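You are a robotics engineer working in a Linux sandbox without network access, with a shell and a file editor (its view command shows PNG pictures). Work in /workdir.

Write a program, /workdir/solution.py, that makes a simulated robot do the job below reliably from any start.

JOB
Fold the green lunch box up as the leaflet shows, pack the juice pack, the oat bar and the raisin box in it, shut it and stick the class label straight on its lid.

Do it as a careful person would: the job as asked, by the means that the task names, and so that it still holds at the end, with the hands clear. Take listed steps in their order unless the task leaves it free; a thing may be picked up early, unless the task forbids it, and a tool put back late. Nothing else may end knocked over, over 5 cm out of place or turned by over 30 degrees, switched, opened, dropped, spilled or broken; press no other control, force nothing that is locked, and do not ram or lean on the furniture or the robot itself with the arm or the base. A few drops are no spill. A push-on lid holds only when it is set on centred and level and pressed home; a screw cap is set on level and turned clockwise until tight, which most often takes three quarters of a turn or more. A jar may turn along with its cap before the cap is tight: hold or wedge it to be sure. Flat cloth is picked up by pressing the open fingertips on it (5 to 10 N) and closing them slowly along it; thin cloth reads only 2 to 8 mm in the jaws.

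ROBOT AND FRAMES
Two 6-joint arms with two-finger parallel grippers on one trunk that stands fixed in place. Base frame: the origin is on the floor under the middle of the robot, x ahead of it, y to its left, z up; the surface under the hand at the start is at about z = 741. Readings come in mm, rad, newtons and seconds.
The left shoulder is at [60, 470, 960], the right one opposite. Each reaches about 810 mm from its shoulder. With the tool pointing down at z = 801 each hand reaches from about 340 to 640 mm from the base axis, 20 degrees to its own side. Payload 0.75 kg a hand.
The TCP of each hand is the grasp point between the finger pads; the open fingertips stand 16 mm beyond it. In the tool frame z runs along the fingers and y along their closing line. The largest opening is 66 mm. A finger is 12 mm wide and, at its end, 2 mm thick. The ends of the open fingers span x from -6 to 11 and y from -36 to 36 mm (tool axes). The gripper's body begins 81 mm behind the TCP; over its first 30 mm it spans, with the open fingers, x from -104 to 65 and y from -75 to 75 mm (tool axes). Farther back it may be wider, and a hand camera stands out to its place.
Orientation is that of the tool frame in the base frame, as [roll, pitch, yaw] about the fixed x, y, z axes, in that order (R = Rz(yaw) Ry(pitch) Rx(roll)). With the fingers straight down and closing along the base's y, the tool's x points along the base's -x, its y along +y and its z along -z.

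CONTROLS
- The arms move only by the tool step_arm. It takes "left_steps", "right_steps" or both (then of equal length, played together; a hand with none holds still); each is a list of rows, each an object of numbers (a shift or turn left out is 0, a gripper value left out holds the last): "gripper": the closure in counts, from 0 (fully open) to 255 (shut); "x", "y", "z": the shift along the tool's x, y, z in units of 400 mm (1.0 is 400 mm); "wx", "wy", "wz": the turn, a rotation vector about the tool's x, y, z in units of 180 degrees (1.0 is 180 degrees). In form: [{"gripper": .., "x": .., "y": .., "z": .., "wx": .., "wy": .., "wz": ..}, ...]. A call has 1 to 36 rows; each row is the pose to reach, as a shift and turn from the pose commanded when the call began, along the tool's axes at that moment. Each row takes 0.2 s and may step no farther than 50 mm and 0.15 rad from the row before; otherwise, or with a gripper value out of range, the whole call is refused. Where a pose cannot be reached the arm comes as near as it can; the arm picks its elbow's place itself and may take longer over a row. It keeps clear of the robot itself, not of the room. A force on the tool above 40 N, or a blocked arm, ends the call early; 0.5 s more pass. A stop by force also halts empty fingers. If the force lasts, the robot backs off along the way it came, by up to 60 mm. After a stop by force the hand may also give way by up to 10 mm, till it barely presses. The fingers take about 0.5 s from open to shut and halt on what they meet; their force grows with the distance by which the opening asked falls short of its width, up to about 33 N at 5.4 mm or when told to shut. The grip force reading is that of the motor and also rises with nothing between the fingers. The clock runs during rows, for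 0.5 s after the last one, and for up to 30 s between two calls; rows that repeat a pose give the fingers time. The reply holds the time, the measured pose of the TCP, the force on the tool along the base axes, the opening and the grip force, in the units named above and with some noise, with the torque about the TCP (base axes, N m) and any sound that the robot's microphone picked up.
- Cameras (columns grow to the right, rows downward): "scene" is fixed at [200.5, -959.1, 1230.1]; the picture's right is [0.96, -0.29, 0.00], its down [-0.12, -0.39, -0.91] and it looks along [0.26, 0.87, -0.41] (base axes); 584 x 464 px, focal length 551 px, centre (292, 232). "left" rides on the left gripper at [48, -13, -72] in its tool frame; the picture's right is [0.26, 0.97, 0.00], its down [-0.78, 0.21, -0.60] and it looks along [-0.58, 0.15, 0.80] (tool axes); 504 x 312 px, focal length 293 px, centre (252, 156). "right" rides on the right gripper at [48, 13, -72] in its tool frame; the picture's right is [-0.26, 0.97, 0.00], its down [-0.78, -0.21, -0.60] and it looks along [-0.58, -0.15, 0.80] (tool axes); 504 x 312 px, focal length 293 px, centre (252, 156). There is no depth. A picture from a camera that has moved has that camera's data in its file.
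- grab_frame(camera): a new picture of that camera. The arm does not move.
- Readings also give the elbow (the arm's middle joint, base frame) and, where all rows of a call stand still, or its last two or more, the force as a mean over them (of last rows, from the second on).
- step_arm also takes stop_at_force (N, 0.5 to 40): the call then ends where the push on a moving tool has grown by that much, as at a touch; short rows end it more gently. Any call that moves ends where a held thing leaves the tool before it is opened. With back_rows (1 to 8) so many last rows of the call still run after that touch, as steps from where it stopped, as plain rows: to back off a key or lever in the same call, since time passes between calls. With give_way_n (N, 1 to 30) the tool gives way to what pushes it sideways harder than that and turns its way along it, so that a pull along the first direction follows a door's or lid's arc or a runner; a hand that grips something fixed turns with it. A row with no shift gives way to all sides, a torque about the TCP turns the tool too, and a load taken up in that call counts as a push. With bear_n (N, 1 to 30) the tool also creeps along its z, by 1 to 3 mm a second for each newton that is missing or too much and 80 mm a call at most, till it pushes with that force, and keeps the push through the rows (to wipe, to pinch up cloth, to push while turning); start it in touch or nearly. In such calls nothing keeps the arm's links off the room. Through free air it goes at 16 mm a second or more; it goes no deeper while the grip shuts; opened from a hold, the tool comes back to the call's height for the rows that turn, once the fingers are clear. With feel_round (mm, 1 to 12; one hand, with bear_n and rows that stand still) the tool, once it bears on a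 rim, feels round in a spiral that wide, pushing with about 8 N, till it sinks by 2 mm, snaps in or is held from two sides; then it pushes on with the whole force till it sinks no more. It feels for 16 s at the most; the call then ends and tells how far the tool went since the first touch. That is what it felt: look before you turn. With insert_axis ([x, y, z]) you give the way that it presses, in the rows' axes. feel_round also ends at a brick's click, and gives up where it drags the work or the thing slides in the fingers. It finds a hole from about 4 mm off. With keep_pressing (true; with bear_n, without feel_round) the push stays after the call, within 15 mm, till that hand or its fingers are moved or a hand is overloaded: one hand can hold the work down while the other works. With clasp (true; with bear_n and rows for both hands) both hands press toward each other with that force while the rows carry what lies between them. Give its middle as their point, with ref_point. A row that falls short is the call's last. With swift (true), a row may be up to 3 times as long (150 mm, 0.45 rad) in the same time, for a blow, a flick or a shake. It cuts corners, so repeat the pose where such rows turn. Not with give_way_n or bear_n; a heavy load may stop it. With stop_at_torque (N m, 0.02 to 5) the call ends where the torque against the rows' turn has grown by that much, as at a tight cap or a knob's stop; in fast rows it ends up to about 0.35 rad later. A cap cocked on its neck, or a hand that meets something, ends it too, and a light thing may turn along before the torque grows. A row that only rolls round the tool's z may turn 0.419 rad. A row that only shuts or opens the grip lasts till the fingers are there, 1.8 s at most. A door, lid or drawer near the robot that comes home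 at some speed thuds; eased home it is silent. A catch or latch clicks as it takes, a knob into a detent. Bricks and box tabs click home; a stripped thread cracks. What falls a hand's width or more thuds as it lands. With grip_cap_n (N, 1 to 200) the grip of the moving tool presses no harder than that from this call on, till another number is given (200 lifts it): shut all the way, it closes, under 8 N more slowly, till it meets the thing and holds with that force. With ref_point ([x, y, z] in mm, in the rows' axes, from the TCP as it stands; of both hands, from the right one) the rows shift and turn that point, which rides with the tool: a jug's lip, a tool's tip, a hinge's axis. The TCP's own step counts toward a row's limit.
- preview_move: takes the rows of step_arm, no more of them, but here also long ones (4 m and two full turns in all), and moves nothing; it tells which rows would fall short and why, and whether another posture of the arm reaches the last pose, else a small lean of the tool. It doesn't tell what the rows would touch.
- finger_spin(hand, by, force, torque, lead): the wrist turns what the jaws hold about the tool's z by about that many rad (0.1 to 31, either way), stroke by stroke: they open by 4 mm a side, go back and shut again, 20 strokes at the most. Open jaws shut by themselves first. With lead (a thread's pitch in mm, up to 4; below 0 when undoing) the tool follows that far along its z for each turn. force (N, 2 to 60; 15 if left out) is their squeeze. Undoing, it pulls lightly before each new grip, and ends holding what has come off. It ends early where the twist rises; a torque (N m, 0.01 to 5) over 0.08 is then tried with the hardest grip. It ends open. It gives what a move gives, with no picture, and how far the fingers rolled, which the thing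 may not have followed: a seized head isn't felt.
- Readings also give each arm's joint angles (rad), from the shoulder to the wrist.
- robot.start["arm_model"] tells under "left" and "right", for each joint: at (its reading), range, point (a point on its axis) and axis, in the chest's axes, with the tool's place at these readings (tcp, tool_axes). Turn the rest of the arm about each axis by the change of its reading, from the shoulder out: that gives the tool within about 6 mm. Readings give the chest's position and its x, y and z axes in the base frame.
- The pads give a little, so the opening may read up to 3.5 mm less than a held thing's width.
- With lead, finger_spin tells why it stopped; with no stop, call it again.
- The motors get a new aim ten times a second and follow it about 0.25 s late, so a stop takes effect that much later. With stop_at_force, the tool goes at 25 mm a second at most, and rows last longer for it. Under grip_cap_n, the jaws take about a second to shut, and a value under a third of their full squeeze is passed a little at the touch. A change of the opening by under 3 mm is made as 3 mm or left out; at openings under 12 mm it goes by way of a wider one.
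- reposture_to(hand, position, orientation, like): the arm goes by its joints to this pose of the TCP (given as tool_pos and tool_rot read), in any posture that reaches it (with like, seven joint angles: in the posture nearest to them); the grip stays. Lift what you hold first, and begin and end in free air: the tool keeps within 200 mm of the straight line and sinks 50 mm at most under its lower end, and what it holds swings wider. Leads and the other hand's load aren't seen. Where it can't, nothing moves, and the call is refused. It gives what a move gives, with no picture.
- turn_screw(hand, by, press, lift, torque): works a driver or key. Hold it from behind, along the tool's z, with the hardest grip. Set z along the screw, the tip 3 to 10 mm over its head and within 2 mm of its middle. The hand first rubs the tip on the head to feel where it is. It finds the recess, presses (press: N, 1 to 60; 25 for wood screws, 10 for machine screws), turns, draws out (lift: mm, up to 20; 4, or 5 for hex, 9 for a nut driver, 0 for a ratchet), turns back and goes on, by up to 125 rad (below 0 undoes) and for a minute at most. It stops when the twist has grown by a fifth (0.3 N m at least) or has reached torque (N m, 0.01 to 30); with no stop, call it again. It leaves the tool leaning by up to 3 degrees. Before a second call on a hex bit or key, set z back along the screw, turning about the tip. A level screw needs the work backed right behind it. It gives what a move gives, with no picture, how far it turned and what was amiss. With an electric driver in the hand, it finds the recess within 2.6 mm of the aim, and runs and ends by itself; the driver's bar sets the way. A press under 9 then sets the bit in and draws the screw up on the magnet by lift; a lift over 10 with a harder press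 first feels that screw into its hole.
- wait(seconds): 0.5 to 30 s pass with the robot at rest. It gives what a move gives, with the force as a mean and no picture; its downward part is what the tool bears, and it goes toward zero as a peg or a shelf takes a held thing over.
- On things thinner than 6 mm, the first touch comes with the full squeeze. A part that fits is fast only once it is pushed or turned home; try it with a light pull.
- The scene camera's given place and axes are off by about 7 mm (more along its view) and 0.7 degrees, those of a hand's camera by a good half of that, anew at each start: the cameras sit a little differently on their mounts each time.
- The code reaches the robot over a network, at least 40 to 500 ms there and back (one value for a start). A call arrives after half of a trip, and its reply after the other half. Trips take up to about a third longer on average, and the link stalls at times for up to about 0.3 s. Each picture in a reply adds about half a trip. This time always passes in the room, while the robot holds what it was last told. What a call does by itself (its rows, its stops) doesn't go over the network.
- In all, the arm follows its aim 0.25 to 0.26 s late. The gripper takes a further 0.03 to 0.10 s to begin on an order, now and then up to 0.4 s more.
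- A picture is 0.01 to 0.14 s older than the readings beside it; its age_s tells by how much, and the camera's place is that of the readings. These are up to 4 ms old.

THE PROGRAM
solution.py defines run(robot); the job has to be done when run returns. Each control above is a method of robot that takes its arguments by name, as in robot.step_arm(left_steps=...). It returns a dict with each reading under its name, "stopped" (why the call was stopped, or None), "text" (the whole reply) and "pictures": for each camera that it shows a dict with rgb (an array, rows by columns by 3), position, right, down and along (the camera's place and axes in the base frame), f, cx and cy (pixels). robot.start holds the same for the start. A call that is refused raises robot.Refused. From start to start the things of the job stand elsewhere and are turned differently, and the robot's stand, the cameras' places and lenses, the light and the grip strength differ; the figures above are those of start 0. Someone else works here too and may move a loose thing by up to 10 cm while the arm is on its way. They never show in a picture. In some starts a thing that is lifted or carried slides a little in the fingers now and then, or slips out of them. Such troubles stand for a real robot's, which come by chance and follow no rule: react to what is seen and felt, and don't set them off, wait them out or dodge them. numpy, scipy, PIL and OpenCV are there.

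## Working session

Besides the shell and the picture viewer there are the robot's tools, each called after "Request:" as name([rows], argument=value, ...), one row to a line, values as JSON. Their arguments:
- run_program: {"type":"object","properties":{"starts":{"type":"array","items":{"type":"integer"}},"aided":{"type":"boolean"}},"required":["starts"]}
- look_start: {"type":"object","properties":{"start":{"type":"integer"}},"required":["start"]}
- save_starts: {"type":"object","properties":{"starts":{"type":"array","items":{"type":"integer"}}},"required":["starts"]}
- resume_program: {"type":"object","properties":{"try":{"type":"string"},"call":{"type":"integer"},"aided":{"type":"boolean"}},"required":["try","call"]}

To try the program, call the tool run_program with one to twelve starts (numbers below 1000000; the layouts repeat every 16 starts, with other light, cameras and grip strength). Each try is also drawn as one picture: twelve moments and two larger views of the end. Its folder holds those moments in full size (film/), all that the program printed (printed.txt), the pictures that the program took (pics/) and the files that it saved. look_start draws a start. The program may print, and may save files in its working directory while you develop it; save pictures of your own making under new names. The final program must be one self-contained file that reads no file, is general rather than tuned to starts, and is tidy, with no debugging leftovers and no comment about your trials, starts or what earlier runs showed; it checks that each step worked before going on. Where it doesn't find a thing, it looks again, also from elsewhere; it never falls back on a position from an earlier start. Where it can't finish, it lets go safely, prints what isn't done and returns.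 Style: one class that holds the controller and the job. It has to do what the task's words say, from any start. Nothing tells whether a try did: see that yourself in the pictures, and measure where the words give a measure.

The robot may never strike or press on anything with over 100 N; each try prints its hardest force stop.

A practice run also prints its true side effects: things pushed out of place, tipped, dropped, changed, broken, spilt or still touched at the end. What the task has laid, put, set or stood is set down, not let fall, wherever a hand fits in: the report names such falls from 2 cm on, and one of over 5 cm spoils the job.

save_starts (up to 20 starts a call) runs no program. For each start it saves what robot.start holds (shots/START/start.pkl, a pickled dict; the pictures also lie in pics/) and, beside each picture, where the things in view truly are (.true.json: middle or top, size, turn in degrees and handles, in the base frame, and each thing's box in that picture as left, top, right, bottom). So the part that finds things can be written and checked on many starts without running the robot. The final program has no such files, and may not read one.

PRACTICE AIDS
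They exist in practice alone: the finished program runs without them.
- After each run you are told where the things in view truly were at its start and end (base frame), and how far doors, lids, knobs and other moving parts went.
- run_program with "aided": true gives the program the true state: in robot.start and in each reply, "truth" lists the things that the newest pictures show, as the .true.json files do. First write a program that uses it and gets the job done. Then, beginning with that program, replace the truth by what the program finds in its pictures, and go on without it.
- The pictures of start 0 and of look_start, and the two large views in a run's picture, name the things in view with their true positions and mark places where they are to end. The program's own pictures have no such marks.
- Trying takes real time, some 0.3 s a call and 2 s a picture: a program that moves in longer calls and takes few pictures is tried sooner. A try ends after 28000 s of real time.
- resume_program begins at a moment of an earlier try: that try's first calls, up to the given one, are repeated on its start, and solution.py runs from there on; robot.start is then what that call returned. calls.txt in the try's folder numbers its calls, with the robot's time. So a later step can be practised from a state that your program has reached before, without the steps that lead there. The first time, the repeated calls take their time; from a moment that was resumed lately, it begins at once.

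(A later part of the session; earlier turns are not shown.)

```bash
cd /workdir/dev && cat > _e.py <<'E'
from ed import *
rep('''    def press(self, waypoint, push):
        """Presses down at a waypoint by degrees, up to a push (N) or till the arm nears its force limit."""
        while self.push < push and norm(self.reply[self.hand + '_contact_force']) < 31:''','''    def press(self, waypoint, push, felt=31):
        """Presses down at a waypoint by degrees, up to a push (N) or till the arm feels so much force."""
        while self.push < push and norm(self.reply[self.hand + '_contact_force']) < felt:''')
rep('''(a - 90), INNER)[0], 0) for a''','''(a - 90), INNER)[0], 44) for a''')
rep('''                self.move(legs['lift'][:1], stride=OPEN, dwell=3, push=18, grip_cap_n=9)
                self.move(legs['lift'][1:], swing=8, push=15)
                if self.width() > 45:''','''                self.press(legs['press'][0], 30, felt=19)
                self.move(legs['lift'][:1], stride=OPEN, dwell=3, push=self.push, grip_cap_n=9)
                self.move(legs['lift'][1:], swing=8, push=0.8 * self.push)
                if self.width() > 47:''')
E
python3 _e.py; cat src/80_shut.py src/95_job.py; tail -42 ../runs/121_start11/out.txt | cut -c1-150
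```

```text
    # ---- Shutting ----

    def turning_wing(self, side, leans):
        """Like an ear, a wing is turned with the box pressed on the table. The more the hand leans, the later it meets the flap."""
        x, name = SIDES[side], f'{side} wing'

        def plan(peak, lean, flip):
            footing = self.footing()
            ways = self.there_and_back(
                lambda angle, lid, heel: footing @ turn(-x * Y, heel, vec(100 * x, 0, 130)) @ inv(footing) @ self.pose_of(name, {name: angle, 'lid': lid}),
                [(self.angle(name), self.angle('lid'), 0), (self.angle(name) + 15, 0, 3), (peak, 0, 4)], [(self.spring_back(peak), 0, 0)])
            return self.grip_legs(name, (np.interp(lean, (0, 35), (130, 137)) * x, np.interp(lean, (30, 90), (196, 182))), 90 - x * lean, flip, *ways, depth=20)

        variants = [dict(peak=np.interp(variant['lean'], (0, 30, 45, 60, 90), (105, 132, 141, 146, 150)), **variant)
                    for variant in choices(lean=leans, flip=(1, -1))]
        return self.bending(name, plan, variants, [name, 'flap', 'lid'], push=12, early=True)

    def curling_flap(self):
        """Bends the flap forward and the lid back, also a lid that would not shut and has taken a set."""
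        lid, flap = self.angle('lid'), self.angle('flap')
        back = max(lid - 48, -10)

        def plan(peak, lean, flip):
            ways = self.there_and_back(lambda lid, angle: self.pose_of('flap', {'lid': lid, 'flap': angle}),
                                       [(lid, min(flap, 90 - lid)), (back, peak)], [(max(lid - 22, 0), self.spring_back(peak))])
            edge = (0.7 * lean, 271.3) if abs(lean) < 45 else (77 * np.sign(lean), 265)
            return self.grip_legs('flap', edge, 90 - lean, flip, *ways, depth=24)

        return self.bending('flap', plan, choices(peak=(90 - back,), lean=(0, 30, -30, 60, -60), flip=(1, -1)), push=6, early=True)

    def tucking(self):
        """One fingertip pushes the flap down; then the jaws straddle its crease and lead the lid down till the flap is inside.

        The flap is bent no more than it must be, as only its spring against the front wall keeps the lid shut.
        """
        def plan(**place):
            def at(lid, *waypoint):
                return self.across('flap', base=self.pose_of('lid', {'lid': max(lid, self.angle('lid') + 2)}), **place)(*waypoint)

            def pushing(lid, angle, lean, opening):
                return at(lid, polar(34, angle) + polar(CARD / 2, angle - 90), lean, opening, INNER)

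            def leading(lid, lean, opening):
                return at(lid, vec(-32, -CARD / 2), lean, opening, OUTER)

            return dict(enter=[at(10, vec(height, 10), -20, 56, INNER) for height in (80, 35)],
                        push=[pushing(*key) for key in ((10, max(self.angle('flap'), 60), -20, 56), (12, 88, -25, 56), (15, 108, -34, 50))],
                        lead=[leading(*key) for key in ((18, -36, 41), (26, -36, 41), (34, -36, 41), (44, -36, 41), (54, -36, 37), (61, -36, 37),
                                                        (68, -36, 37), (73, -55, 41), (77, -85, 41), (83, -95, 41), (90, -102, 41))],
                        leave=[at(90, vec(-32, -70), -90, 41, OUTER)])

        def act(legs, **_):
            self.move(legs['enter'], stride=15)
            self.insist(legs['push'], stride=5, dwell=1)
            self.bear_down(legs['lead'], 10, stride=5, dwell=1)
            self.insist(legs['lead'][-1:], push=14)
            self.wait(SETTING_TIME)
            self.insist(legs['leave'], stride=10)
            self.state = self.bent({'flap': 90})
            self.expect({'lid': 90}, 2)
            if self.angle('lid') > 83:
                self.done.add('lid')

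        return Stroke('shut the lid', plan, act, choices(along=(0,), pitch=(0, 20, -20), flip=(1, -1)), self.carried_by('lid'))

    def lid_strokes(self):
        """The strokes that can come next in shutting the box."""
        wings = [self.turning_wing(side, leans) for leans, enough in (((60, 48), 76), ((15, 30, 0), 40))
                 for side in SIDES if self.angle(f'{side} wing') < enough]
        return wings or [self.curling_flap() if self.angle('flap') < 38 or self.angle('lid') > 16 else self.tucking()]

    # ---- The job ----

    def let_go(self):
        """Opens the fingers where they are and draws them back."""
        tool, opening = self.tool(), min(self.width() + 20, OPEN)
        if self.load and self.load.name in FOOD:
            self.things[self.load.name] = SimpleNamespace(body=self.load.body, pose=shift(self.under(tool) + 15 * Z))
        self.load = None
        for up, back, grip in ((0, 0, GENTLE_GRIP), (10, 30, FULL_GRIP), (30, 70, FULL_GRIP)):
            with contextlib.suppress(Setback):
                self.move([(shift(up * Z) @ tool @ shift(-back * Z), opening)], stride=15, dwell=6, grip_cap_n=grip)

    def steps(self):
        """The parts of the job: what each is, a test whether it is done, and what takes it further."""
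        yield 'finding the things', lambda: self.table is not None, self.survey
        yield 'folding the box', lambda: self.done >= set(SIDES), self.fold
        for name in FOOD:
            yield f'packing the {name}', partial(self.packed.__contains__, name), partial(self.pack, name)
        yield 'shutting the lid', lambda: 'lid' in self.done, lambda: self.perform(*self.lid_strokes())
        yield 'sticking the label on', lambda: 'label' in self.done, self.label
        yield 'pressing the label down', lambda: 'pressing' in self.done, lambda: self.perform(self.smoothing())

    def run(self):
        while self.open_steps() and not self.is_stuck():
            what, advance = self.open_steps()[0]
            try:
                advance()
            except Setback as setback:
                print(f'Setback in {what}: {setback}')
                self.setbacks += 1
                with contextlib.suppress(Setback):
                    self.recover(setback)
        with contextlib.suppress(Setback):
            self.park(self.hand)
        for what, _ in self.open_steps():
            print('Not done:', what)

    def fold(self):
        if 'room' not in self.done and norm((self.middle - SHOULDER[self.nearest_hand(self.middle)])[:2]) > 500:
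            self.make_room()
        self.perform(*self.tray_strokes())

    def open_steps(self):
        return [(what, advance) for what, is_done, advance in self.steps() if not is_done()]

    def is_stuck(self):
        return self.setbacks > 15 or any(count > 8 for name, count in self.tries.items() if not name.endswith(('box', 'table')))

  = 780 t1508 w66.0 p0 box -1 -0 0 0 lw=83
obs93 783 sr ok 69/72 mv 1 -0  | d[0.4 0.8 2.9] -0.2 t0 fr=89 rt=84 ri=96
DO 780 t1514 fold right wing r 146 60 -1 @440 -338 -156 r402/-175
obs94 793 srr ok 164/171 mv 5 -2  | d[0.3 1.1 2.9] 0.2 t0 fr=89 rt=84 ri=96
  = 795 t1539 w66.0 p0 box 0 1 0 0 rw=85
obs95 798 sr ok 41/45 mv 1 -0  | d[-0.8  0.5  2.9] 0.5 t0 fl=-1 lw=82 rt=84 ri=96
DO 795 t1546 fold flap r 100 0 1 @444 -339 -159 r406/-177
obs96 808 srr ok 141/151 mv 11 -1 lid:1 fl:53 | d[-0.8  2.7  2.9] 0.5 t0 fr=89 lw=82 rt=84 ri=96 rw=85
  = 810 t1572 w66.0 p0 box -1 3 1 0 ba=90 lid=2 fl=52
obs97 813 sr ok 32/35 mv 4 -0  | d[-1.2 -1.1  2.9] 0.6 t0 fr=89 rt=84 ri=96
DO 810 t1576 shut lid r 0 0 1 @450 -352 -160 r408/-176
  > 817 t1581 w56.0 p0 box -1 -1 1 0 lid=6 fl=68
  > 819 t1583 w56.0 p0 box -1 -1 1 0 lid=9 fl=90
  > 821 t1584 w50.4 p0 box -1 -1 1 0 lid=11 fl=105
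  > 823 t1586 w41.6 p0 box -1 -2 1 0 fl=111
  > 827 t1588 w41.2 p5 box -1 -2 1 0 lid=20 fl=113
  > 829 t1590 w41.2 p5 box -1 -2 1 0 lid=28 lw=84
  > 831 t1591 w41.6 p10 box -1 -2 1 0 lid=32
  > 833 t1593 w41.6 p10 box -1 -2 1 0 lid=42 fl=115 lw=88 rw=88
  ! 834 stopped in row 5 (right hand): the held thing left the tool
  > 835 t1595 w36.8 p0 box 1 -2 1 0 lid=55 fl=120
  > 839 t1598 w36.4 p10 box -0 -1 0 0 lid=59 fl=117
  > 841 t1600 w36.4 p10 box -1 -1 0 0 lid=67 fl=116
  > 843 t1601 w40.8 p10 box -1 -1 0 0 lid=69 fl=103
  > 845 t1603 w40.4 p10 box -1 -1 0 0 lid=75 fl=101
  > 847 t1605 w40.4 p10 box -1 -1 0 0 lid=82 fl=97
  > 849 t1606 w40.4 p10 box -1 -1 0 0 lid=88 fl=91
  > 854 t1618 w40.4 p0 box -1 -1 0 0 lid=90 fl=89
obs98 859 srr ok 163/176 mv 2 -0 lid:83 | d[-0.7  0.6  3. ] -0.4 t0 ba=91 lid=90 lw=89 rt=84 ri=96 rw=89
  = 861 t1621 w65.6 p0 box -1 1 0 0
Setback in shutting the lid: there is no room to fold the flap
obs99 868 srr ok 226/240 mv 0 -0  | d[-0.3  0.4  3. ] -0.2 t0 lid=90 rt=84 ri=96 rw=89
Setback in shutting the lid: there is no room to fold the flap
obs100 876 srr ok 232/248 mv 0 -0  | d[-0.1  0.5  3.1] -0.1 t0 lid=90 rt=84 ri=96 rw=89
Setback in shutting the lid: there is no room to fold the flap
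obs101 884 srr ok 228/243 mv 0 0  | d[-0.1  0.5  3.1] -0.2 t0 lid=90 rt=84 ri=96 rw=89
Setback in shutting the lid: there is no room to fold the flap
obs102 892 srr ok 221/235 mv 0 0  | d[-0.5  0.5  3.1] -0.2 t0 lid=90 rt=84 ri=96 rw=89
Not done: shutting the lid
Not done: sticking the label on
Not done: pressing the label down
== MARK end 894 t 1675.1 cpu 198
```

```bash
cd /workdir/dev && cat src/30_sight.py; cat so.py reobs.py; python3 so.py 121_start11 98
```

```text
    # ---- Seeing: one Kalman estimate of the box, the joint offsets and the cameras' mounts ----

    def snap(self, camera):
        return self.prepare(camera, self.robot.grab_frame(camera=camera)['pictures'][camera])

    def prepare(self, camera, picture):
        """A picture with its colours balanced, and what is needed to draw the scene into it."""
        rgb = cv2.GaussianBlur(np.float32(picture['rgb']), (0, 0), 0.7)
        grey = rgb[(rgb.min(2) > 50) & (rgb.max(2) < 245) & (rgb[..., 1] < 1.12 * rgb[..., 0]) & (rgb.min(2) > 0.6 * rgb.max(2))]
        if len(grey) > 10000:
            self.casts[camera].append(np.median(grey / grey[:, 1:2], axis=0))
        rgb /= np.median(self.casts[camera] or [np.ones(3)], axis=0)
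        red, green, blue = np.moveaxis(rgb, 2, 0)
        excess = np.minimum(green - red, 3 * (green - blue))
        card = np.clip((excess / (green + 8) - 0.06) / 0.28, 0, 1)
        mount = frame(np.array(picture['position'], float), np.array(picture['along']), np.array(picture['down']))
        joints = {hand: self.read_joints(hand) for hand in HANDS}
        if camera in HANDS:
            mount = inv(self.forward(camera, joints[camera])) @ mount
        return SimpleNamespace(
            camera=camera, rgb=rgb, excess=excess, card=card, mount=mount, joints=joints, jitter=np.zeros(6),
            vote=(2 * card - 1) * np.clip((rgb.max(2) - 30) / 25, 0, 1), focal=picture['f'],
            centre=vec(picture['cx'], picture['cy']) - 0.5, widths={hand: self.reply[hand + '_gripper_width'] for hand in HANDS})

    def eye(self, view, state=None):
        """The camera's true pose and focal length."""
        errors = (self.state if state is None else state)[BLOCK[view.camera]:][:13]
        mount = errors[6:12] + view.jitter
        pose = view.mount @ shift(mount[3:]) @ turn(mount[:3])
        if view.camera in HANDS:
            pose = self.forward(view.camera, view.joints[view.camera] + np.radians(errors[:6])) @ pose
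        return pose, view.focal * (1 + errors[12] / 100)

    def project(self, view, points, state=None):
        pose, focal = self.eye(view, state)
        local = (points - pose[:3, 3]) @ pose[:3, :3]
        return view.centre + focal * local[..., :2] / np.maximum(local[..., 2:], 1.0)

    def on_level(self, view, pixels, height):
        """The points at this height that the pixels show."""
        pose, focal = self.eye(view)
        rays = np.insert((pixels - view.centre) / focal, 2, 1, axis=-1) @ pose[:3, :3].T
        return pose[:3, 3] + rays * (height - pose[2, 3]) / np.minimum(rays[..., 2:], -1e-3)

    @staticmethod
    def sample(image, pixels):
        pixels = np.float32(pixels)
        return cv2.remap(image, pixels[..., 0], pixels[..., 1], cv2.INTER_LINEAR)

    @staticmethod
    def in_picture(view, pixels, border=4):
        return ((pixels > border) & (pixels < np.array(view.card.shape[::-1]) - 1 - border)).all(-1)

    def screened(self, view, points, state=None, without=()):
        """Which points the robot or the other things may hide in this view."""
        state = self.state if state is None else state
        eye = self.eye(view, state)[0][:3, 3]
        result = self.hidden(eye, points, self.room_bodies(without), 4)
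        for hand in HANDS:
            q = view.joints[hand] + np.radians(state[BLOCK[hand]:][:6])
            bodies = self.arm_bodies(hand, q, view.widths[hand])
            if hand == view.camera:
                result |= self.hidden(eye, points, bodies[6:], 2.5)
            else:
                result |= self.hidden(eye, points, bodies + [(self.pedestal, shift(SHOULDER[hand]))], 8)
        return result

    def edges(self, view, state, names):
        """Points on those rims of the panels' green faces that stand out, with their pixels and normals in the picture.

        A fold stands out only in the box's outline; a cut rim does so too where its brown core shows.
        """
        eye = self.eye(view, state)[0][:3, 3]
        poses = self.panel_poses(state)
        parts = []
        for name in names:
            panel, pose = self.panels[name], poses[name]
            inside = apply(inv(pose), eye)[2] > CARD / 2
            folded = (np.abs(state[panel.creases]) > 45) & np.where(panel.creases == panel.index, not inside, name != 'floor')
            used = (panel.creases == 0) | folded
            cut, outward = panel.creases[used] == 0, panel.outward[used] @ pose[:3, :3].T
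            moved_by = np.zeros((used.sum(), STATES))
            moved_by[:, list(range(CREASES.start)) + panel.chain] = 1
            near, far = (apply(pose, panel.rim[used] + np.outer(cut & face, CARD * Z)) for face in (inside, not inside))
            parts.append((near, far, cut, outward, np.cross(outward, pose[:3, 2]), moved_by))
        points, far, cut, outward, along, moved_by = (np.concatenate(part) for part in zip(*parts))
        pixels, behind, inner, ahead = self.project(view, np.array([points, far, points - 25 * outward, points + along]), state)
        normals = unit(ahead - pixels)[:, ::-1] * (1, -1)
        depth = ((pixels - inner) * normals).sum(1)
        normals *= np.sign(depth)[:, None]
        distinct = self.sample(self.silhouette(view, state), (pixels + np.where(cut, 3.5, 2)[:, None] * normals)[None])[0] == 0
        distinct |= ((behind - pixels) * normals).sum(1) > 1.2
        kept = np.flatnonzero(distinct & self.in_picture(view, pixels) & (np.abs(depth) > 3) & (norm(points - eye, axis=1) > 45))
        both = np.vstack([points[kept], points[kept] - outward[kept] * 75 * cut[kept, None] / np.abs(depth[kept, None])])
        covered = self.hidden(eye, both + 0.5 * unit(eye - both), self.box_bodies(state)).reshape(2, -1).any(0)
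        kept = kept[~covered & ~self.screened(view, points[kept], state)]
        weights = np.minimum(1, norm(ahead - pixels, axis=1))
        return points[kept], pixels[kept], normals[kept], weights[kept], moved_by[kept]

    def silhouette(self, view, state):
        mask = np.zeros(view.card.shape, np.uint8)
        for body, pose in self.box_bodies(state):
            pixels = np.clip(self.project(view, apply(pose, body.corners), state), -4000, 4000)
            cv2.fillConvexPoly(mask, cv2.convexHull(np.int32(np.round(4 * pixels))), 1, shift=2)
        return mask

    def match(self, view, pixels, normals, scale):
        """How far along each normal the green ends, and how clearly."""
        steps = np.arange(-8, 9)
        lines = pixels[:, None] + scale * steps[:, None] * normals[:, None]
        card = self.sample(view.card, lines)
        drop = (card[:, :-3] + card[:, 1:-2] - card[:, 2:-1] - card[:, 3:]) / 2 * self.in_picture(view, lines[:, 3:], 0)
        places = steps[1:-2] + 0.5
        if scale > 1:
            drop *= self.sample(view.vote, lines)[:, 3:] < -0.5
        best = (drop / (1 + (places / 5) ** 2)).argmax(1)
        offsets = places[best]
        if scale == 1:
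            fall = np.maximum(-np.diff(self.sample(view.excess, lines)), 1e-3) ** 2
            fall *= np.abs(steps[1:] - 0.5 - offsets[:, None]) <= 2
            offsets = (fall * (steps[1:] - 0.5)).sum(1) / fall.sum(1)
        return scale * offsets, drop[np.arange(len(best)), best]

    def twists(self, view, state):
        """For each entry of the estimate and of the view's jitter, the motion (turn, shift) that it stands for."""
        twists = np.zeros((STATES + 6, 6))

        def about(axis, point):
            return np.radians(np.r_[axis, np.cross(point, axis)])

        twists[:3, 3:] = np.eye(3)
        twists[YAW] = about(Z, state[:3])
        for name, pose in self.panel_poses(state).items():
            panel, way = (self.panels['back'], -1) if name == 'floor' else (self.panels[name], 1)
            twists[self.panels[name].index] = about(way * pose[:3, :3] @ panel.axis, apply(pose, panel.pivot))
        first, pose = BLOCK[view.camera], self.eye(view, state)[0]
        if view.camera in HANDS:
            links = self.links(view.camera, view.joints[view.camera] + np.radians(state[first:first + 6]))
            twists[first:first + 6] = [about(link[:3, axis], link[:3, 3]) for link, axis in zip(links, JOINT_AXES)]
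        twists[first + 6:first + 9] = [about(axis, pose[:3, 3]) for axis in pose[:3, :3].T]
        twists[first + 9:first + 12, 3:] = pose[:3, :3].T
        twists[STATES:] = twists[first + 6:first + 12]
        return twists

    def residuals(self, view, state, names, scale):
        """The misfit of the box's edges in pixels, their weights, and how the estimate moves them."""
        points, pixels, normals, weights, moved_by = self.edges(view, state, names)
        if not len(points):
            return np.zeros(0), np.zeros(0), np.zeros((0, STATES + 6))
        offsets, clearness = self.match(view, pixels, normals, scale)
        weights = weights * (clearness > (0.5 if scale > 1 else 0.2))
        if scale > 1:
            weights *= self.sample(self.silhouette(view, state), (pixels + (8 + scale) * normals)[None])[0] == 0
        pose, focal = self.eye(view, state)
        slant = ((pixels - view.centre) * normals).sum(1)
        pull = np.c_[focal * normals, -slant] @ pose[:3, :3].T / ((points - pose[:3, 3]) @ pose[:3, 2])[:, None]
        moved_by[:, CREASES.stop:] = -1
        slopes = np.c_[np.cross(points, pull), pull] @ self.twists(view, state).T * np.c_[moved_by, -np.ones((len(points), 6))]
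        slopes[:, BLOCK[view.camera] + 12] = slant / 100
        return offsets, weights, slopes

    def fit(self, views, state, scales, names):
        """Refines a guess against the views, from coarse to fine, held by what was known before."""
        size = STATES + 6 * len(views)
        known = np.diag(np.r_[np.zeros(STATES), np.tile([0.08] * 3 + [0.4] * 3, len(views)) ** -2.0])
        known[:STATES, :STATES] = inv(self.covariance)
        before, guess = (np.r_[values, np.zeros(size - STATES)] for values in (self.state, state))
        for scale in scales:
            parts = []
            for i, view in enumerate(views):
                own = STATES + 6 * i + np.arange(6)
                view.jitter = guess[own]
                offsets, weights, slopes = self.residuals(view, guess[:STATES], names, scale)
                wide = np.zeros((len(offsets), size))
                wide[:, np.r_[:STATES, own]] = slopes
                parts.append((offsets, weights, wide))
            offsets, weights, slopes = (np.concatenate(part) for part in zip(*parts))
            step = np.zeros(size)
            for tolerance in (4, 2, 1, 1):
                trust = weights / (1 + ((offsets - slopes @ step) / (tolerance * scale)) ** 2) ** 2 / (1.5 * scale) ** 2
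                information = known + slopes.T * trust @ slopes
                step = np.linalg.solve(information, slopes.T @ (trust * offsets) + known @ (before - guess))
            guess = guess + step
        return guess[:STATES], inv(information)[:STATES, :STATES]

    def agreement(self, view, state, names, tolerance=2.5):
        """The length of rim that should show, and how much of it does."""
        _, pixels, normals, weights, _ = self.edges(view, state, names)
        if not len(pixels):
            return np.zeros(2)
        offsets, clearness = self.match(view, pixels, normals, 1)
        weights = weights * (self.sample(view.rgb, (pixels - 3 * normals)[None])[0].max(1) > 35)
        return vec(weights.sum(), weights @ (np.clip(clearness / 0.25, 0, 1) * np.exp(-0.5 * (offsets / tolerance) ** 2)))

    def likeness(self, views, state):
        """How well a guess explains the views, by area and by edges."""
        return sum((view.vote * self.silhouette(view, state)).sum() + self.agreement(view, state, self.panels) @ (-25, 60)
                   for view in views)

    def search(self, views, state, reach, yaws):
        """The place on the table, within reach of the guess, where the box covers most green."""
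        state = state.copy()
        points = apply(inv(self.footing(state)), self.cloud(self.box_bodies(state)))
        points = points[self.random.choice(len(points), 300, replace=False)]
        for span, turns in ((reach, yaws), (reach / 8, np.arange(-8, 9, 2))):
            places = state[:3] + corners(*[np.linspace(-span, span, 25)] * 2, (0,))
            turns = state[YAW] + turns
            scores = np.array([sum(self.sample(view.vote, self.project(view, places[:, None] + apply(turn(Z, yaw), points))).sum(1)
                                   for view in views) for yaw in turns])
            i, j = np.unravel_index(scores.argmax(), scores.shape)
            state[:3], state[YAW] = places[j], turns[i]
        return state

    def loosen(self, slide=6.0, bend=2.0):
        """Allows for what a touch may have done to the box."""
        doubt = np.zeros(STATES)
        doubt[[BOX_X, BOX_Y, YAW]] = slide, slide, slide / 2
        doubt[TIPPED:CREASES.stop] = np.where(np.abs(self.state[TIPPED:CREASES.stop]) > 4, bend, bend / 2)
        doubt[[self.panels[name].index for name in self.locked_creases()]] = 0
        self.covariance += np.diag(doubt ** 2)

    def observe(self, views, doubts=None, scales=(5, 2.5, 1, 1)):
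        """Updates the estimate from the views. The doubts give, for some creases, the largest angle that they may have."""
        doubts = doubts or {}
        steady = set(self.panels).difference(*map(self.carried_by, doubts))
        self.doubt(doubts)
        for lost in (False, True):
            state = self.state
            if lost:
                self.loosen(slide=40)
                state = self.search(views, state, 130, np.arange(-40, 41, 8))
            if doubts:
                state = self.fit(views, state, scales[:-1], steady)[0]
            for name in list(doubts) * min(len(doubts), 2):
                state = self.scan(views, state, name, doubts[name])
            state, covariance = self.fit(views, state, scales, self.panels)
            if self.explains(views, state, 0.3):
                for _ in range(2):
                    name, better = self.stray_crease(views, state)
                    if not name:
                        break
                    self.doubt([name])
                    state, covariance = self.fit(views, better, scales, self.panels)
            if self.explains(views, state, 0.6):
                self.state, self.covariance = state, covariance
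                return True
        return False

    def doubt(self, names):
        for name in names:
            self.covariance[self.panels[name].index, self.panels[name].index] += 20 ** 2

    def explains(self, views, state, share, crease=None):
        """Whether that share of the rims shows where a guess has them: all rims, or those that a crease moves."""
        expected, found = sum(self.agreement(view, state, self.carried_by(crease) if crease else self.panels) for view in views)
        self.quality = (expected, found)
        return found > max(share * expected, 6 if crease else 15)

    def scan(self, views, state, name, most):
        """The guess with one crease at the angle that explains the views best."""
        least = -18 * (self.angle(self.panels[name].parent) > 45)
        angle = max(spread(least, most, 3), key=lambda angle: self.likeness(views, self.bent({name: angle}, state)) - 3 * abs(angle - self.angle(name)))
        return self.bent({name: angle}, state)

    def stray_crease(self, views, state):
        """A crease that stands clearly elsewhere than a guess has it, or None, and the guess put right."""
        options = [(self.likeness(views, state) + 500, None, state)]
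        for name in list(self.panels)[1:]:
            expected, found = sum(self.agreement(view, state, self.carried_by(name)) for view in views)
            if found < 0.5 * expected - 3 and name not in self.locked_creases():
                better = self.scan(views, state, name, 105)
                if np.abs(better - state).max() > 8:
                    options.append((self.likeness(views, better), name, better))
        return max(options, key=lambda option: option[0])[1:]

# so.py run obs... : overlay of the estimate (after) on the views of logged observations -> /tmp/m.png
exec(open('/workdir/dev/core.py').read())
import os
ims=[]
for a in sys.argv[1:]:
    if not a.isdigit(): r=Replay(a); continue
    V=r.load(int(a)); st=r.o['after']
    for v in V:
        print(a,v.camera,r.j.agreement(v,st,r.j.panels)); ims.append(overlay(r.j,v,st,float(os.environ.get('K',1))))
sheet(ims,int(os.environ.get('C',2)))
# reobs.py run[:a-b]... : redo logged observations offline; prints those whose worst crease error or result differs
from core import *
TN={'front':'front wall','back':'back wall','lid':'lid','flap':'tuck flap'}
for _s in SIDES: TN.update({f'{_s} front ear':f'{_s} front ear',f'{_s} back ear':f'{_s} back ear',f'{_s} outer':f'{_s} outer wall',f'{_s} wing':f'{_s} lid wing'})
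for a in sys.argv[1:]:
    run,_,rg=a.partition(':'); R=Replay(run); j=R.j; t0=time.time(); n=0
    ks=range(*[int(x)+i for i,x in enumerate(rg.split('-'))]) if rg else range(len(R.log['obs']))
    for k in [k for k in ks if k<len(R.log['obs'])]:
        views=R.load(k); o=R.o; d=o['doubts']; n+=1
        if isinstance(d,(list,tuple)): d={x[0][0]:x[2] for x in d}
        j.done={s for s in SIDES if j.angle(s+' inner')>80}
        ok=j.observe(views,d,*o['a'],**o['k']); T=o['seen']
        ch=[f"{m}:{o['after'][j.panels[m].index]:.0f}>{j.angle(m):.0f}({T[t]['now'] if t in T else -99:.0f})" for m,t in {**{m:'' for m in list(j.panels)[1:]},**TN}.items() if abs(o['after'][j.panels[m].index]-j.angle(m))>5]
        if ch or ok!=o['ok']: print(run,k,o['ok'],ok,'%d/%d'%j.quality[::-1],*ch)
    print(run,n,'obs %.1fs each'%((time.time()-t0)/n))
98 scene [1.58 0.68]
98 right [41.08 38.81]
98 right [139.87 129.67]
```

View /tmp/m.png

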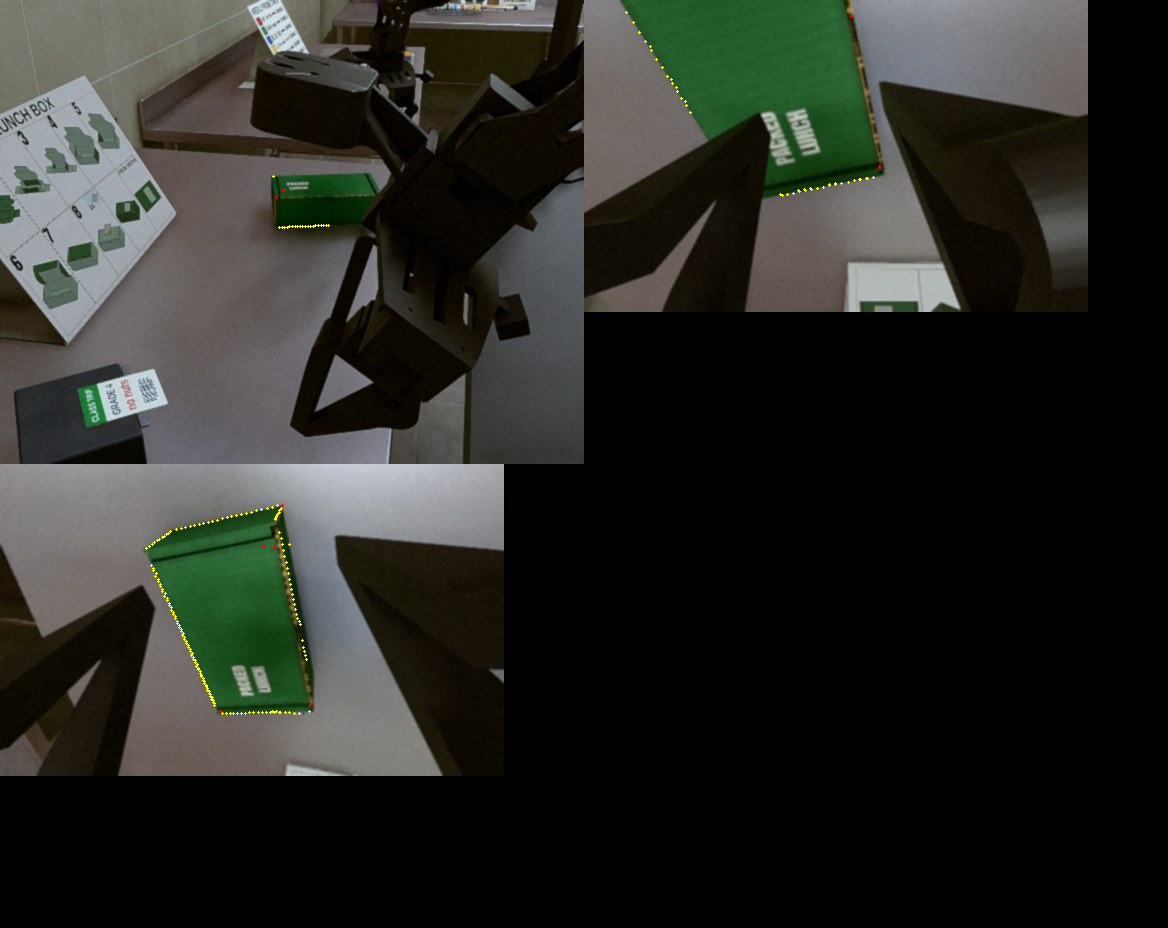

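```bash
cd /workdir/dev && cat > _e.py <<'E'
from ed import *
rep('''            self.state = self.bent({'flap': 90})
            self.expect({'lid': 90}, 2)
            if self.angle('lid') > 83:
                self.done.add('lid')
''','''            self.expect(SHUT, 2)
            if min(map(self.angle, SHUT)) > 75:
                self.state = self.bent(SHUT)
                self.done.add('lid')
''')
rep('''INNER, OUTER = 1, -1''','''SHUT = {'lid': 90, 'flap': 90}
INNER, OUTER = 1, -1''')
E
python3 _e.py; awk '/^DO .*right back wall/{p=1} p' ../runs/121_start21/out.txt | cut -c1-130 | grep -v "Not done"
```

```text
DO 313 t681 right back wall l 32 left 1 @382 455 81 r323/84
obs56 327 sll ok 279/305 mv 3 2 ba:80 lfe:80 ro:40 | d[2.5 2.9 3.1] 0.5 t0 lfe=82 lt=1 rbe=74 rt=1 ri=1
  = 329 t708 w65.9 p0 box 3 3 0 0 ba=81 lbe=79 rbe=74 ro=39
obs57 332 sl ok 138/153 mv 0 -0  | d[2.1 3.1 3.1] 0.5 t0 lfe=82 lt=1
DO 329 t715 lock left wall l 22 1 @384 458 84 r324/86
  > 336 t721 w1.9 p0 box 5 2 0 0 ba=78 lbe=82 lo=64 lt=5 li=5
  > 338 t724 w1.9 p0 box 2 1 -1 0 lfe=88 lbe=88 lo=85 lt=40 li=15
  > 340 t726 w2.2 p8 box 2 1 -1 0 lt=49 li=9
  > 342 t727 w8.9 p8 box 2 1 -1 0 lfe=90 lbe=93 lo=90
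  > 344 t728 w13.5 p8 box 2 1 -1 0 lt=57 li=12
  > 346 t729 w18.1 p8 box 3 1 -1 0 lbe=95 lt=62 li=16
  > 348 t731 w25.9 p8 box 6 -1 -1 0 lt=64 li=14
  > 350 t733 w32.7 p8 box 6 -1 -1 0 lbe=97 lt=66
  > 352 t735 w35.9 p8 box 7 -0 -1 0 lt=69 li=16
  > 354 t737 w35.9 p8 box 7 -0 -1 0 lbe=100 lt=72 li=20
  > 356 t740 w5.9 p8 box 9 -7 0 0 lbe=95 lo=88 lt=76
  > 358 t742 w6.2 p8 box 9 -8 0 0 lbe=93
  > 360 t747 w61.8 p8 box 11 -8 0 0 lfe=88 lbe=88 lo=85 lt=78 li=18
  > 362 t749 w61.8 p8 box 11 -8 0 0 lt=75 li=30
  > 364 t750 w61.8 p8 box 12 -9 0 0 lo=86 lt=70 li=48
  > 368 t755 w42.1 p8 box 3 -9 0 0 lt=69 li=67
  > 370 t756 w42.1 p0 box 3 -9 0 0 li=60
  > 372 t758 w32.9 p0 box 4 -10 0 0 lo=88 lt=67 li=80
  > 374 t760 w8.4 p10 box 6 -13 -1 0 ba=80 lbe=90 lo=90 li=114
  > 376 t762 w13.8 p0 box 1 -14 0 0 lt=62 rbe=71
  > 378 t764 w8.4 p0 box 3 -15 0 0 li=117
  > 380 t765 w8.6 p20 box 3 -15 0 0 lt=63
  > 383 t775 w8.6 p21 box 3 -16 0 0 ba=82 lt=66 li=114
  > 385 t783 w9.2 p22 box 3 -17 1 0 lfe=90 lt=68 li=112
  > 387 t791 w10.8 p23 box 3 -17 1 0 lt=72 li=108
  > 389 t799 w13.2 p25 box 3 -17 1 0 lt=76 li=104 rbe=73
  ! 390 heard: click, click
  > 391 t808 w15.9 p26 box 3 -17 1 0 fr=83 lt=79 li=101
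  > 393 t816 w18.9 p27 box 4 -16 0 0 ba=83
  > 395 t818 w38.9 p14 box 5 -16 0 0 fr=87 ba=85
  > 397 t819 w65.9 p0 box 5 -16 0 0 rbe=77
obs58 400 sl ok 102/109 mv 20 0 ro:34 | d[2.9 4.2 3.1] 0.1 t0 fr=87 ba=85 lt=78 li=101 rw=-1
  = 402 t821 w65.9 p0 box 3 4 0 0
obs59 405 sl ok 123/127 mv 1 0 rbe:74 | d[3.3 3.3 3.1] -0.1 t0 ba=85 lid=-0 fl=0 rbe=77 rt=1 ri=1
DO 402 t825 lock right wall l 22 -1 @403 457 84 r343/86
  > 407 t828 w30.2 p0 box 3 3 0 0 ro=29
  > 409 t831 w2.7 p0 box -20 2 0 0 rbe=83 ro=49 rt=11 ri=12
  > 411 t835 w2.4 p0 box -19 2 1 0 ba=87 rbe=85 ro=58 rt=14 ri=68
  > 413 t836 w2.7 p8 box -19 2 1 0 ro=57 ri=74
  > 415 t837 w8.1 p8 box -19 2 1 0 ro=60 rt=12 ri=85
  > 417 t838 w13.2 p8 box -19 2 1 0 rt=10 ri=93
  > 419 t840 w17.6 p8 box -19 2 1 0 ri=99
  > 421 t842 w25.9 p8 box -20 1 0 0 ro=62
  > 423 t844 w32.1 p8 box -21 1 1 0 ri=103
  > 425 t845 w36.2 p8 box -22 2 1 0 ri=105
  > 427 t847 w36.2 p8 box -22 2 1 0 rt=8 ri=110
  > 429 t848 w36.2 p1 box -23 2 1 0 ri=104
  > 431 t852 w7.3 p1 box -27 -4 -1 0 ro=54 ri=108
  > 433 t854 w7.3 p1 box -28 -6 -2 0 ri=111
  > 437 t860 w62.1 p1 box -29 -5 -2 0 ri=112
  ! 444 stopped in row 3 (left hand): the force on the tool passed its limit at 51 N (the readings are from after the 
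  > 447 t869 w61.8 p0 box -30 -6 -2 0 ro=60 ri=111
  > 449 t872 w61.8 p0 box -32 -8 -2 0 ro=50 rt=1 ri=67
obs60 452 sl ok 106/138 mv 39 -3 ro:51 rt:19 ri:19 | d[5.4 3.1 3.1] 0.9 t0 fl=0 lt=78 rbe=85 rt=1 ri=67
  = 454 t874 w61.8 p0 box 5 3 1 0
== MARK end 456 t 882.4 cpu 91
```

```bash
cd /workdir/dev && awk '/^DO .*fold right back ear/{p=1} p' ../runs/121_start26/out.txt | cut -c1-130 | grep -v "Not done"; sed -n 1,32p ../runs/121_start26/out.txt | cut -c1-110
```

```text
DO 409 t939 fold right back ear r 130 43 -1 @355 -268 85 r358/51
obs57 422 srr ok 130/158 mv 4 -2 ba:80 rbe:79 | d[ 9.4 -4.4  2.4] 1.0 t0 rbe=74 ro=-0 rt=0 rw=0
obs58 425 srr ok 187/216 mv 0 -0 rbe:75 | d[ 9.4 -4.6  2.8] 1.0 t0 lbe=78 lo=47 lt=1 li=1 ro=-0 rt=0
  = 427 t974 w66.0 p0 box 9 -5 1 0 fr=86 ba=81 lo=47 rbe=74
obs59 430 sr ok 52/53 mv 0 -0  | d[ 9.6 -5.   2.8] 1.0 t0 lbe=78 ro=-0 rt=0
DO 427 t988 slide box r [86 87] 28 0 1 @351 -269 83 r354/48
obs60 440 srr ok 157/168 mv 4 -1  | d[  3.9 -11.1   2.9] 1.5 t0 lbe=77 ro=0 rt=0
obs61 444 sr ok 24/32 mv 0 0  | d[  4.  -10.8   2.9] 1.4 t0 ro=0 rt=0
DO 441 t1013 fold right outer r 53 0 -1 @436 -250 133 r435/102
obs62 456 srr ok 169/196 mv 21 11 ba:75 ro:23 | d[  3.1 -12.6   2.9] 1.4 t0 rfe=70 rbe=74 ro=21 rt=1
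  = 458 t1042 w66.0 p0 box 3 -13 1 0 ba=75 rfe=70 ro=21
obs63 461 sr ok 48/55 mv 0 -0  | d[  2.9 -12.7   2.9] 1.6 t0 lfe=85 rfe=70 rbe=74 ro=21 rt=1
DO 458 t1051 slide box r [85 87] 28 0 -1 @456 -245 143 r455/114
obs64 471 srr ok 171/185 mv 6 1 ba:70 | d[ 7.5 -1.1  2.9] 1.8 t0 rfe=70 rbe=74 ro=21 rt=1
obs65 476 sl ok 66/77 mv 0 0  | d[ 7.8 -1.1  2.9] 1.8 t0 rfe=70 rbe=74 ro=21 rt=1
DO 472 t1079 fold right outer l 94 6 0 -1 @320 -101 84 r627/150
obs66 483 sll ok 188/199 mv 8 -2 rfe:69 | d[ 8.7 -0.3  2.9] 1.5 t0 fl=0 rbe=74 rt=-2 ri=-2
  = 485 t1094 w66.0 p0 box 9 -0 2 0 ba=70 rt=-2 ri=-2
obs67 488 sl ok 77/78 mv 0 -0  | d[ 9.  -0.4  2.9] 1.6 t0 fl=0 rbe=74 rt=-2 ri=-2
DO 485 t1099 fold right outer l 94 6 0 -1 @318 -109 82 r634/148
obs68 495 sll ok 172/180 mv 2 1  | d[ 8.8 -0.8  2.9] 1.5 t0 fl=0 rfe=70 rbe=74 rt=-2
  = 497 t1113 w66.0 p0 box 9 -1 1 0
obs69 500 sl ok 78/79 mv 0 -0  | d[ 8.8 -1.   2.9] 1.6 t0 fl=0 rfe=70 rbe=74 rt=-2
DO 497 t1118 fold right outer l 94 6 0 -1 @320 -109 83 r634/149
obs70 507 sll ok 189/197 mv 1 1  | d[ 9.3 -1.   2.9] 1.8 t0 fl=0 rfe=70 rbe=74 rt=-2
  = 509 t1133 w66.0 p0 box 9 -1 2 0
obs71 512 sl ok 76/77 mv 0 -0  | d[ 9.4 -1.1  2.9] 1.8 t0 fl=0 li=1 rfe=70 rbe=74
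DO 509 t1138 fold right outer l 94 6 0 -1 @321 -108 84 r634/150
obs72 519 sll ok 180/187 mv 2 1  | d[ 8.5 -1.1  2.9] 1.7 t0 fl=0 rfe=70 rbe=74
  = 521 t1152 w66.0 p0 box 9 -1 2 0
obs73 524 sl ok 84/85 mv 0 -0 rbe:70 | d[ 8.8 -0.8  2.9] 1.8 t0 fl=0 rfe=70 rbe=74
DO 521 t1157 fold right outer l 94 6 10 -1 @322 -108 85 r634/151
obs74 531 sll ok 181/185 mv 4 2  | d[ 8.9 -1.6  2.9] 1.6 t0 fl=0 rfe=70 rbe=74
  = 533 t1171 w65.4 p0 box 9 -2 2 0
== MARK end 534 t 1177.4 cpu 169
obs0 3 s ok 105/106 mv 6 -0  | d[3.8 6.1 2.2] 0.8 t0 
obs1 6 s ok 80/80 mv 2 -0  | d[4.5 5.9 3.3] 0.8 t0 
find0 9 feeder 70 0.88 [-7.9 -9.2 -3.8] -6
obs2 11 l ok 63/65 mv 10 0  | d[ 3.7 -3.7  1.8] 0.6 t0 
obs3 13 l ok 17/18 mv 13 0  | d[-8.3 -7.7  3.2] 0.4 t0 
obs4 15 l ok 40/41 mv 4 0  | d[ -7.  -11.1   2.2] 0.3 t0 
obs5 17 l ok 43/45 mv 2 -0  | d[ -8.8 -10.9   2. ] 0.3 t0 
obs6 19 l ok 58/63 mv 3 0  | d[ -6.6 -13.    1.3] 0.2 t0 
obs7 22 l ok 44/46 mv 0 -0  | d[ -6.6 -12.9   0.4] 0.2 t0 
obs8 24 l ok 39/41 mv 0 0  | d[ -6.8 -13.2   0.1] 0.2 t0 
obs9 27 r ok 107/109 mv 5 -1  | d[-7.3 -8.2  0.5] 0.8 t0 
obs10 29 r ok 39/43 mv 1 -0  | d[-7.5 -6.9  0.3] 1.0 t0 
obs11 31 r ok 49/54 mv 2 -0  | d[-7.7 -4.6  0.5] 1.3 t0 
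obs12 33 r ok 53/59 mv 1 -0  | d[-7.2 -3.6  0.9] 1.4 t0 
obs13 35 r ok 38/42 mv 1 -0  | d[-6.9 -2.7  1.3] 1.5 t0 
obs14 38 r ok 45/50 mv 1 -0  | d[-6.5 -1.5  1.9] 1.7 t0 
obs15 40 r ok 52/53 mv 0 -0  | d[-6.5 -1.4  1.9] 1.7 t0 
find4 44 juice pack 70 0.11 FAIL
  ! 45 stopped in row 14 (left hand): the force on the tool passed its limit at 59 N (the readings are from af
find5 48 juice pack 70 0.06 FAIL
find6 50 juice pack 70 0.04 FAIL
find7 52 juice pack 70 0.02 FAIL
find8 54 juice pack 70 0.09 FAIL
find9 57 juice pack 70 0.16 FAIL
find10 59 juice pack 70 0.15 FAIL
find11 61 juice pack 70 0.91 [16.4 -1.5 -1.4] -2
obs16 74 sl ok 143/145 mv 1 0  | d[-7.1 -1.4  2.1] 1.6 t0 
DO 71 t175 drag box l 0 90 @269 108 -70 r418/-10
obs17 82 sl ok 154/155 mv 33 -4  | d[-7.8 -2.   2.2] 1.6 t0 
obs18 86 sl ok 119/120 mv 0 0  | d[-7.6 -2.4  2.2] 1.6 t0 
DO 83 t194 drag box l 0 -90 @287 143 -74 r398/-18
obs19 93 sl ok 147/148 mv 6 1  | d[-7.9 -2.1  2.2] 0.9 t0 
```

```bash
cd /workdir/dev && sed -n 1,75p src/40_plan.py | awk '/def park/{exit} 1'; python3 ed.py sees; sed -n 40,50p ../runs/121_start26/calls.txt; python3 pv.py 121_start26 3 0.8 6 41 44 48 50 61
```

```text
    # ---- Planning ----

    def obstacles(self, hand, without=(), other_posture=None):
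        """Points on everything but the box and this arm."""
        other = HANDS[hand == 'left']
        other_arm = self.arm_bodies(other, self.posture(other) if other_posture is None else other_posture, OPEN)
        return self.cloud(self.room_bodies(without) + other_arm + [(self.pedestal, shift(SHOULDER[hand]))])

    def clearance(self, hand, q, opening, points):
        """How far the arm, with what it carries, keeps from the points, the table and itself."""
        bodies = self.arm_bodies(hand, q, opening)
        lowest = min(apply(pose, body.corners)[:, 2].min() for body, pose in bodies)
        return min(lowest - self.state[TABLE], self.gap(bodies, points), self.gap(bodies[4:6], self.cloud(bodies[3:4])) + 5)

    def joint_rows(self, hand, start, goal):
        """Postures from start to goal, near enough to each other to be rows."""
        poses = [self.forward(hand, q) for q in np.linspace(start, goal, 9)]
        need = max(max(norm(b[:3, 3] - a[:3, 3]) / 34, norm(turn_between(a, b)) / 6.2) for a, b in zip(poses, poses[1:]))
        return np.linspace(start, goal, int(max(8 * need, np.abs(goal - start).max() / 0.25)) + 2)[1:]

    def route(self, hand, goal, opening):
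        """A clear way to a posture, through raised postures if need be."""
        start = self.aim[hand] + self.offsets(hand)
        points = np.vstack([self.obstacles(hand), self.cloud(self.box_bodies())])
        ends = [self.clearance(hand, q, opening, points) - 2 for q in (start, goal)]
        for attempt in range(60):
            vias = [q - min(0.15 * attempt, 0.6) * vec(0, 1, 0, 0, 0, 0) + (attempt > 4) * self.random.normal(0, 0.2, 6)
                    for q in (start, goal)]
            if attempt > 4:
                vias = [q + (via - q) * self.random.uniform(0.3, 1.3) for q, via in zip((start, goal), vias)]
            stops = [start] + [np.clip(via, JOINT_LOW, JOINT_HIGH) for via in vias if attempt] + [goal]
            qs = np.vstack([self.joint_rows(hand, a, b) for a, b in zip(stops, stops[1:])])
            if all(self.clearance(hand, qs[i], opening, points) > min(18, ends[0] + 3 * i, ends[1] + 3 * max(len(qs) - 2 - i, 0))
                   for i in self.random.permutation(len(qs))):
                return qs
        raise Setback('there is no clear way for the arm')

    def travel(self, hand, goal, opening=OPEN):
        """Takes a hand to a true posture and makes it the working hand."""
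        if hand != self.hand:
            self.park(self.hand)
        opening = self.opening[hand] if self.load else opening
        qs = self.route(hand, goal, opening) - self.offsets(hand)
        self.hand = hand
        self.drive(hand, qs, [opening] * len(qs))
        if hand in self.adrift or np.abs(self.read_joints(hand) - qs[-1]).max() > 0.2:
            self.reposture(hand, qs[-1])

    def sees(self, subject):
        """Looks from where the hand is whether the box or another thing is still there."""
        if subject == 'box':
            self.loosen(1.0, 0.5)
            return self.observe([self.snap('scene'), self.snap(self.hand)], scales=(2.5, 1, 1))
        return subject is None or self.find(self.snap(self.hand), subject, self.under(self.things[subject].pose), 50)

40 102.4 s grab_frame
41 103.0 s grab_frame
42 111.6 s step_arm
43 117.3 s step_arm
44 117.4 s grab_frame
45 121.9 s step_arm
46 125.0 s step_arm
47 125.9 s reposture_to
48 126.0 s grab_frame
49 129.6 s step_arm
50 129.7 s grab_frame
```

View /tmp/m.png

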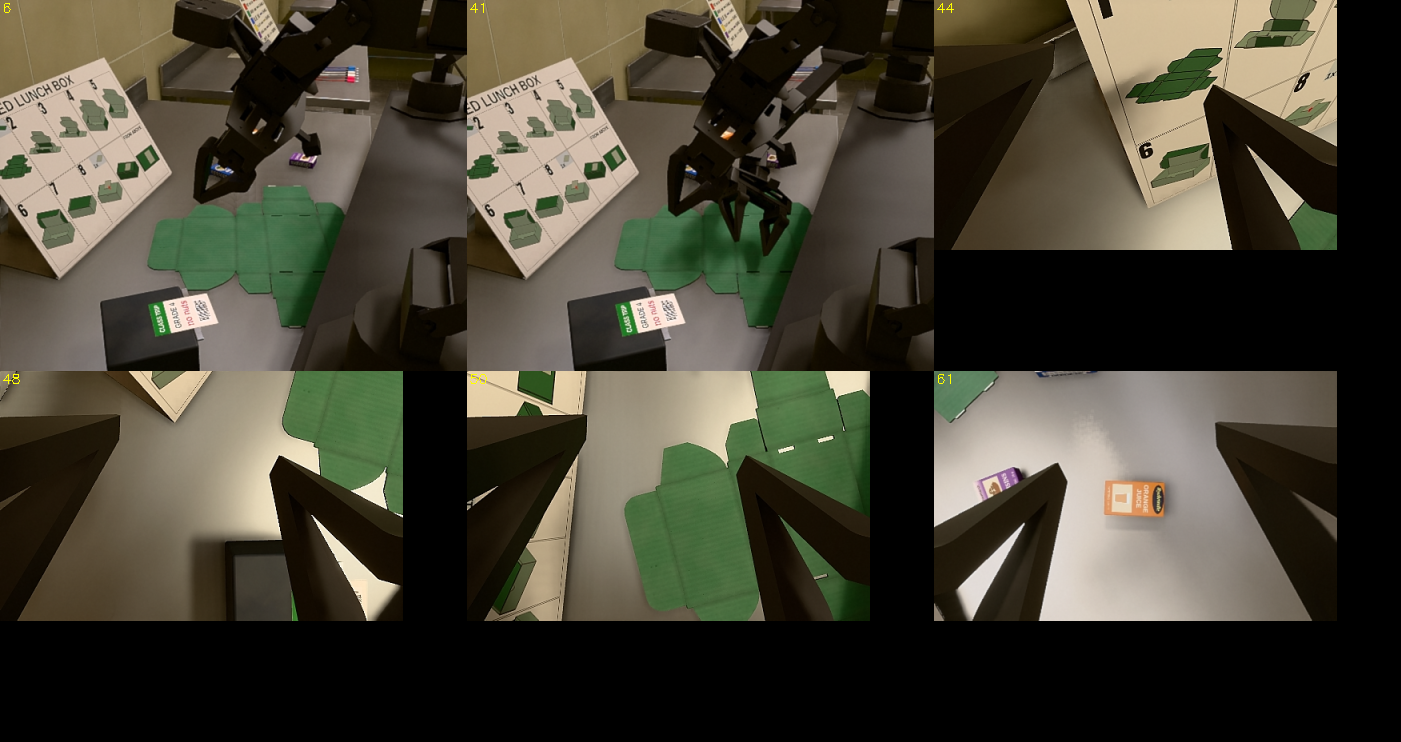

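```bash
cd /workdir/dev && cat > /tmp/t.py <<'E'
exec(open('/workdir/dev/core.py').read())
R=Replay('121_start26'); j=R.j
Q=[]
for n in (44,48):
    v=R.view(n,'left'); q=v.joints['left']; Q.append(q); print(n,q,j.forward('left',q)[:3,3],j.reply['left_contact_force'])
print(R.view(41,'scene').mount[:3,3])
for i,q in enumerate(j.joint_rows('left',*Q)): print(i+1,q,j.forward('left',q)[:3,3])
E
python3 /tmp/t.py | awk 'NR<4 || NR%2==1'; grep -n "45\b" ../runs/121_start26/printed.txt | head -3; ls ../runs/121_start26
```

```text
44 [-0.13  0.55  1.3  -0.41  0.58 -2.25] [678.47 346.83 958.38] [-9.4, 1.6, 1.0]
48 [ 0.07  0.24  1.7  -0.6   1.02 -1.51] [522.55 406.47 959.89] [-4.8, -1.1, 0.2]
[  96.6  863.  1249.9]
2 [-0.06  0.45  1.43 -0.48  0.73 -2.  ] [631.02 374.32 954.91]
4 [ 0.01  0.35  1.56 -0.54  0.87 -1.75] [578.33 394.18 955.38]
6 [ 0.07  0.24  1.7  -0.6   1.02 -1.51] [522.55 406.47 959.89]
calls.txt
film
film.png
log.pkl
out.txt
pics
printed.txt
solution.py
```

```bash
cd /workdir/dev && python3 build.py <<'E'
def test(j):
    print(j.robot.start['text'][:900]); print(j.read_joints('left')); j.snap('scene'); j.snap('left')
E
```

```text
(no output)
```

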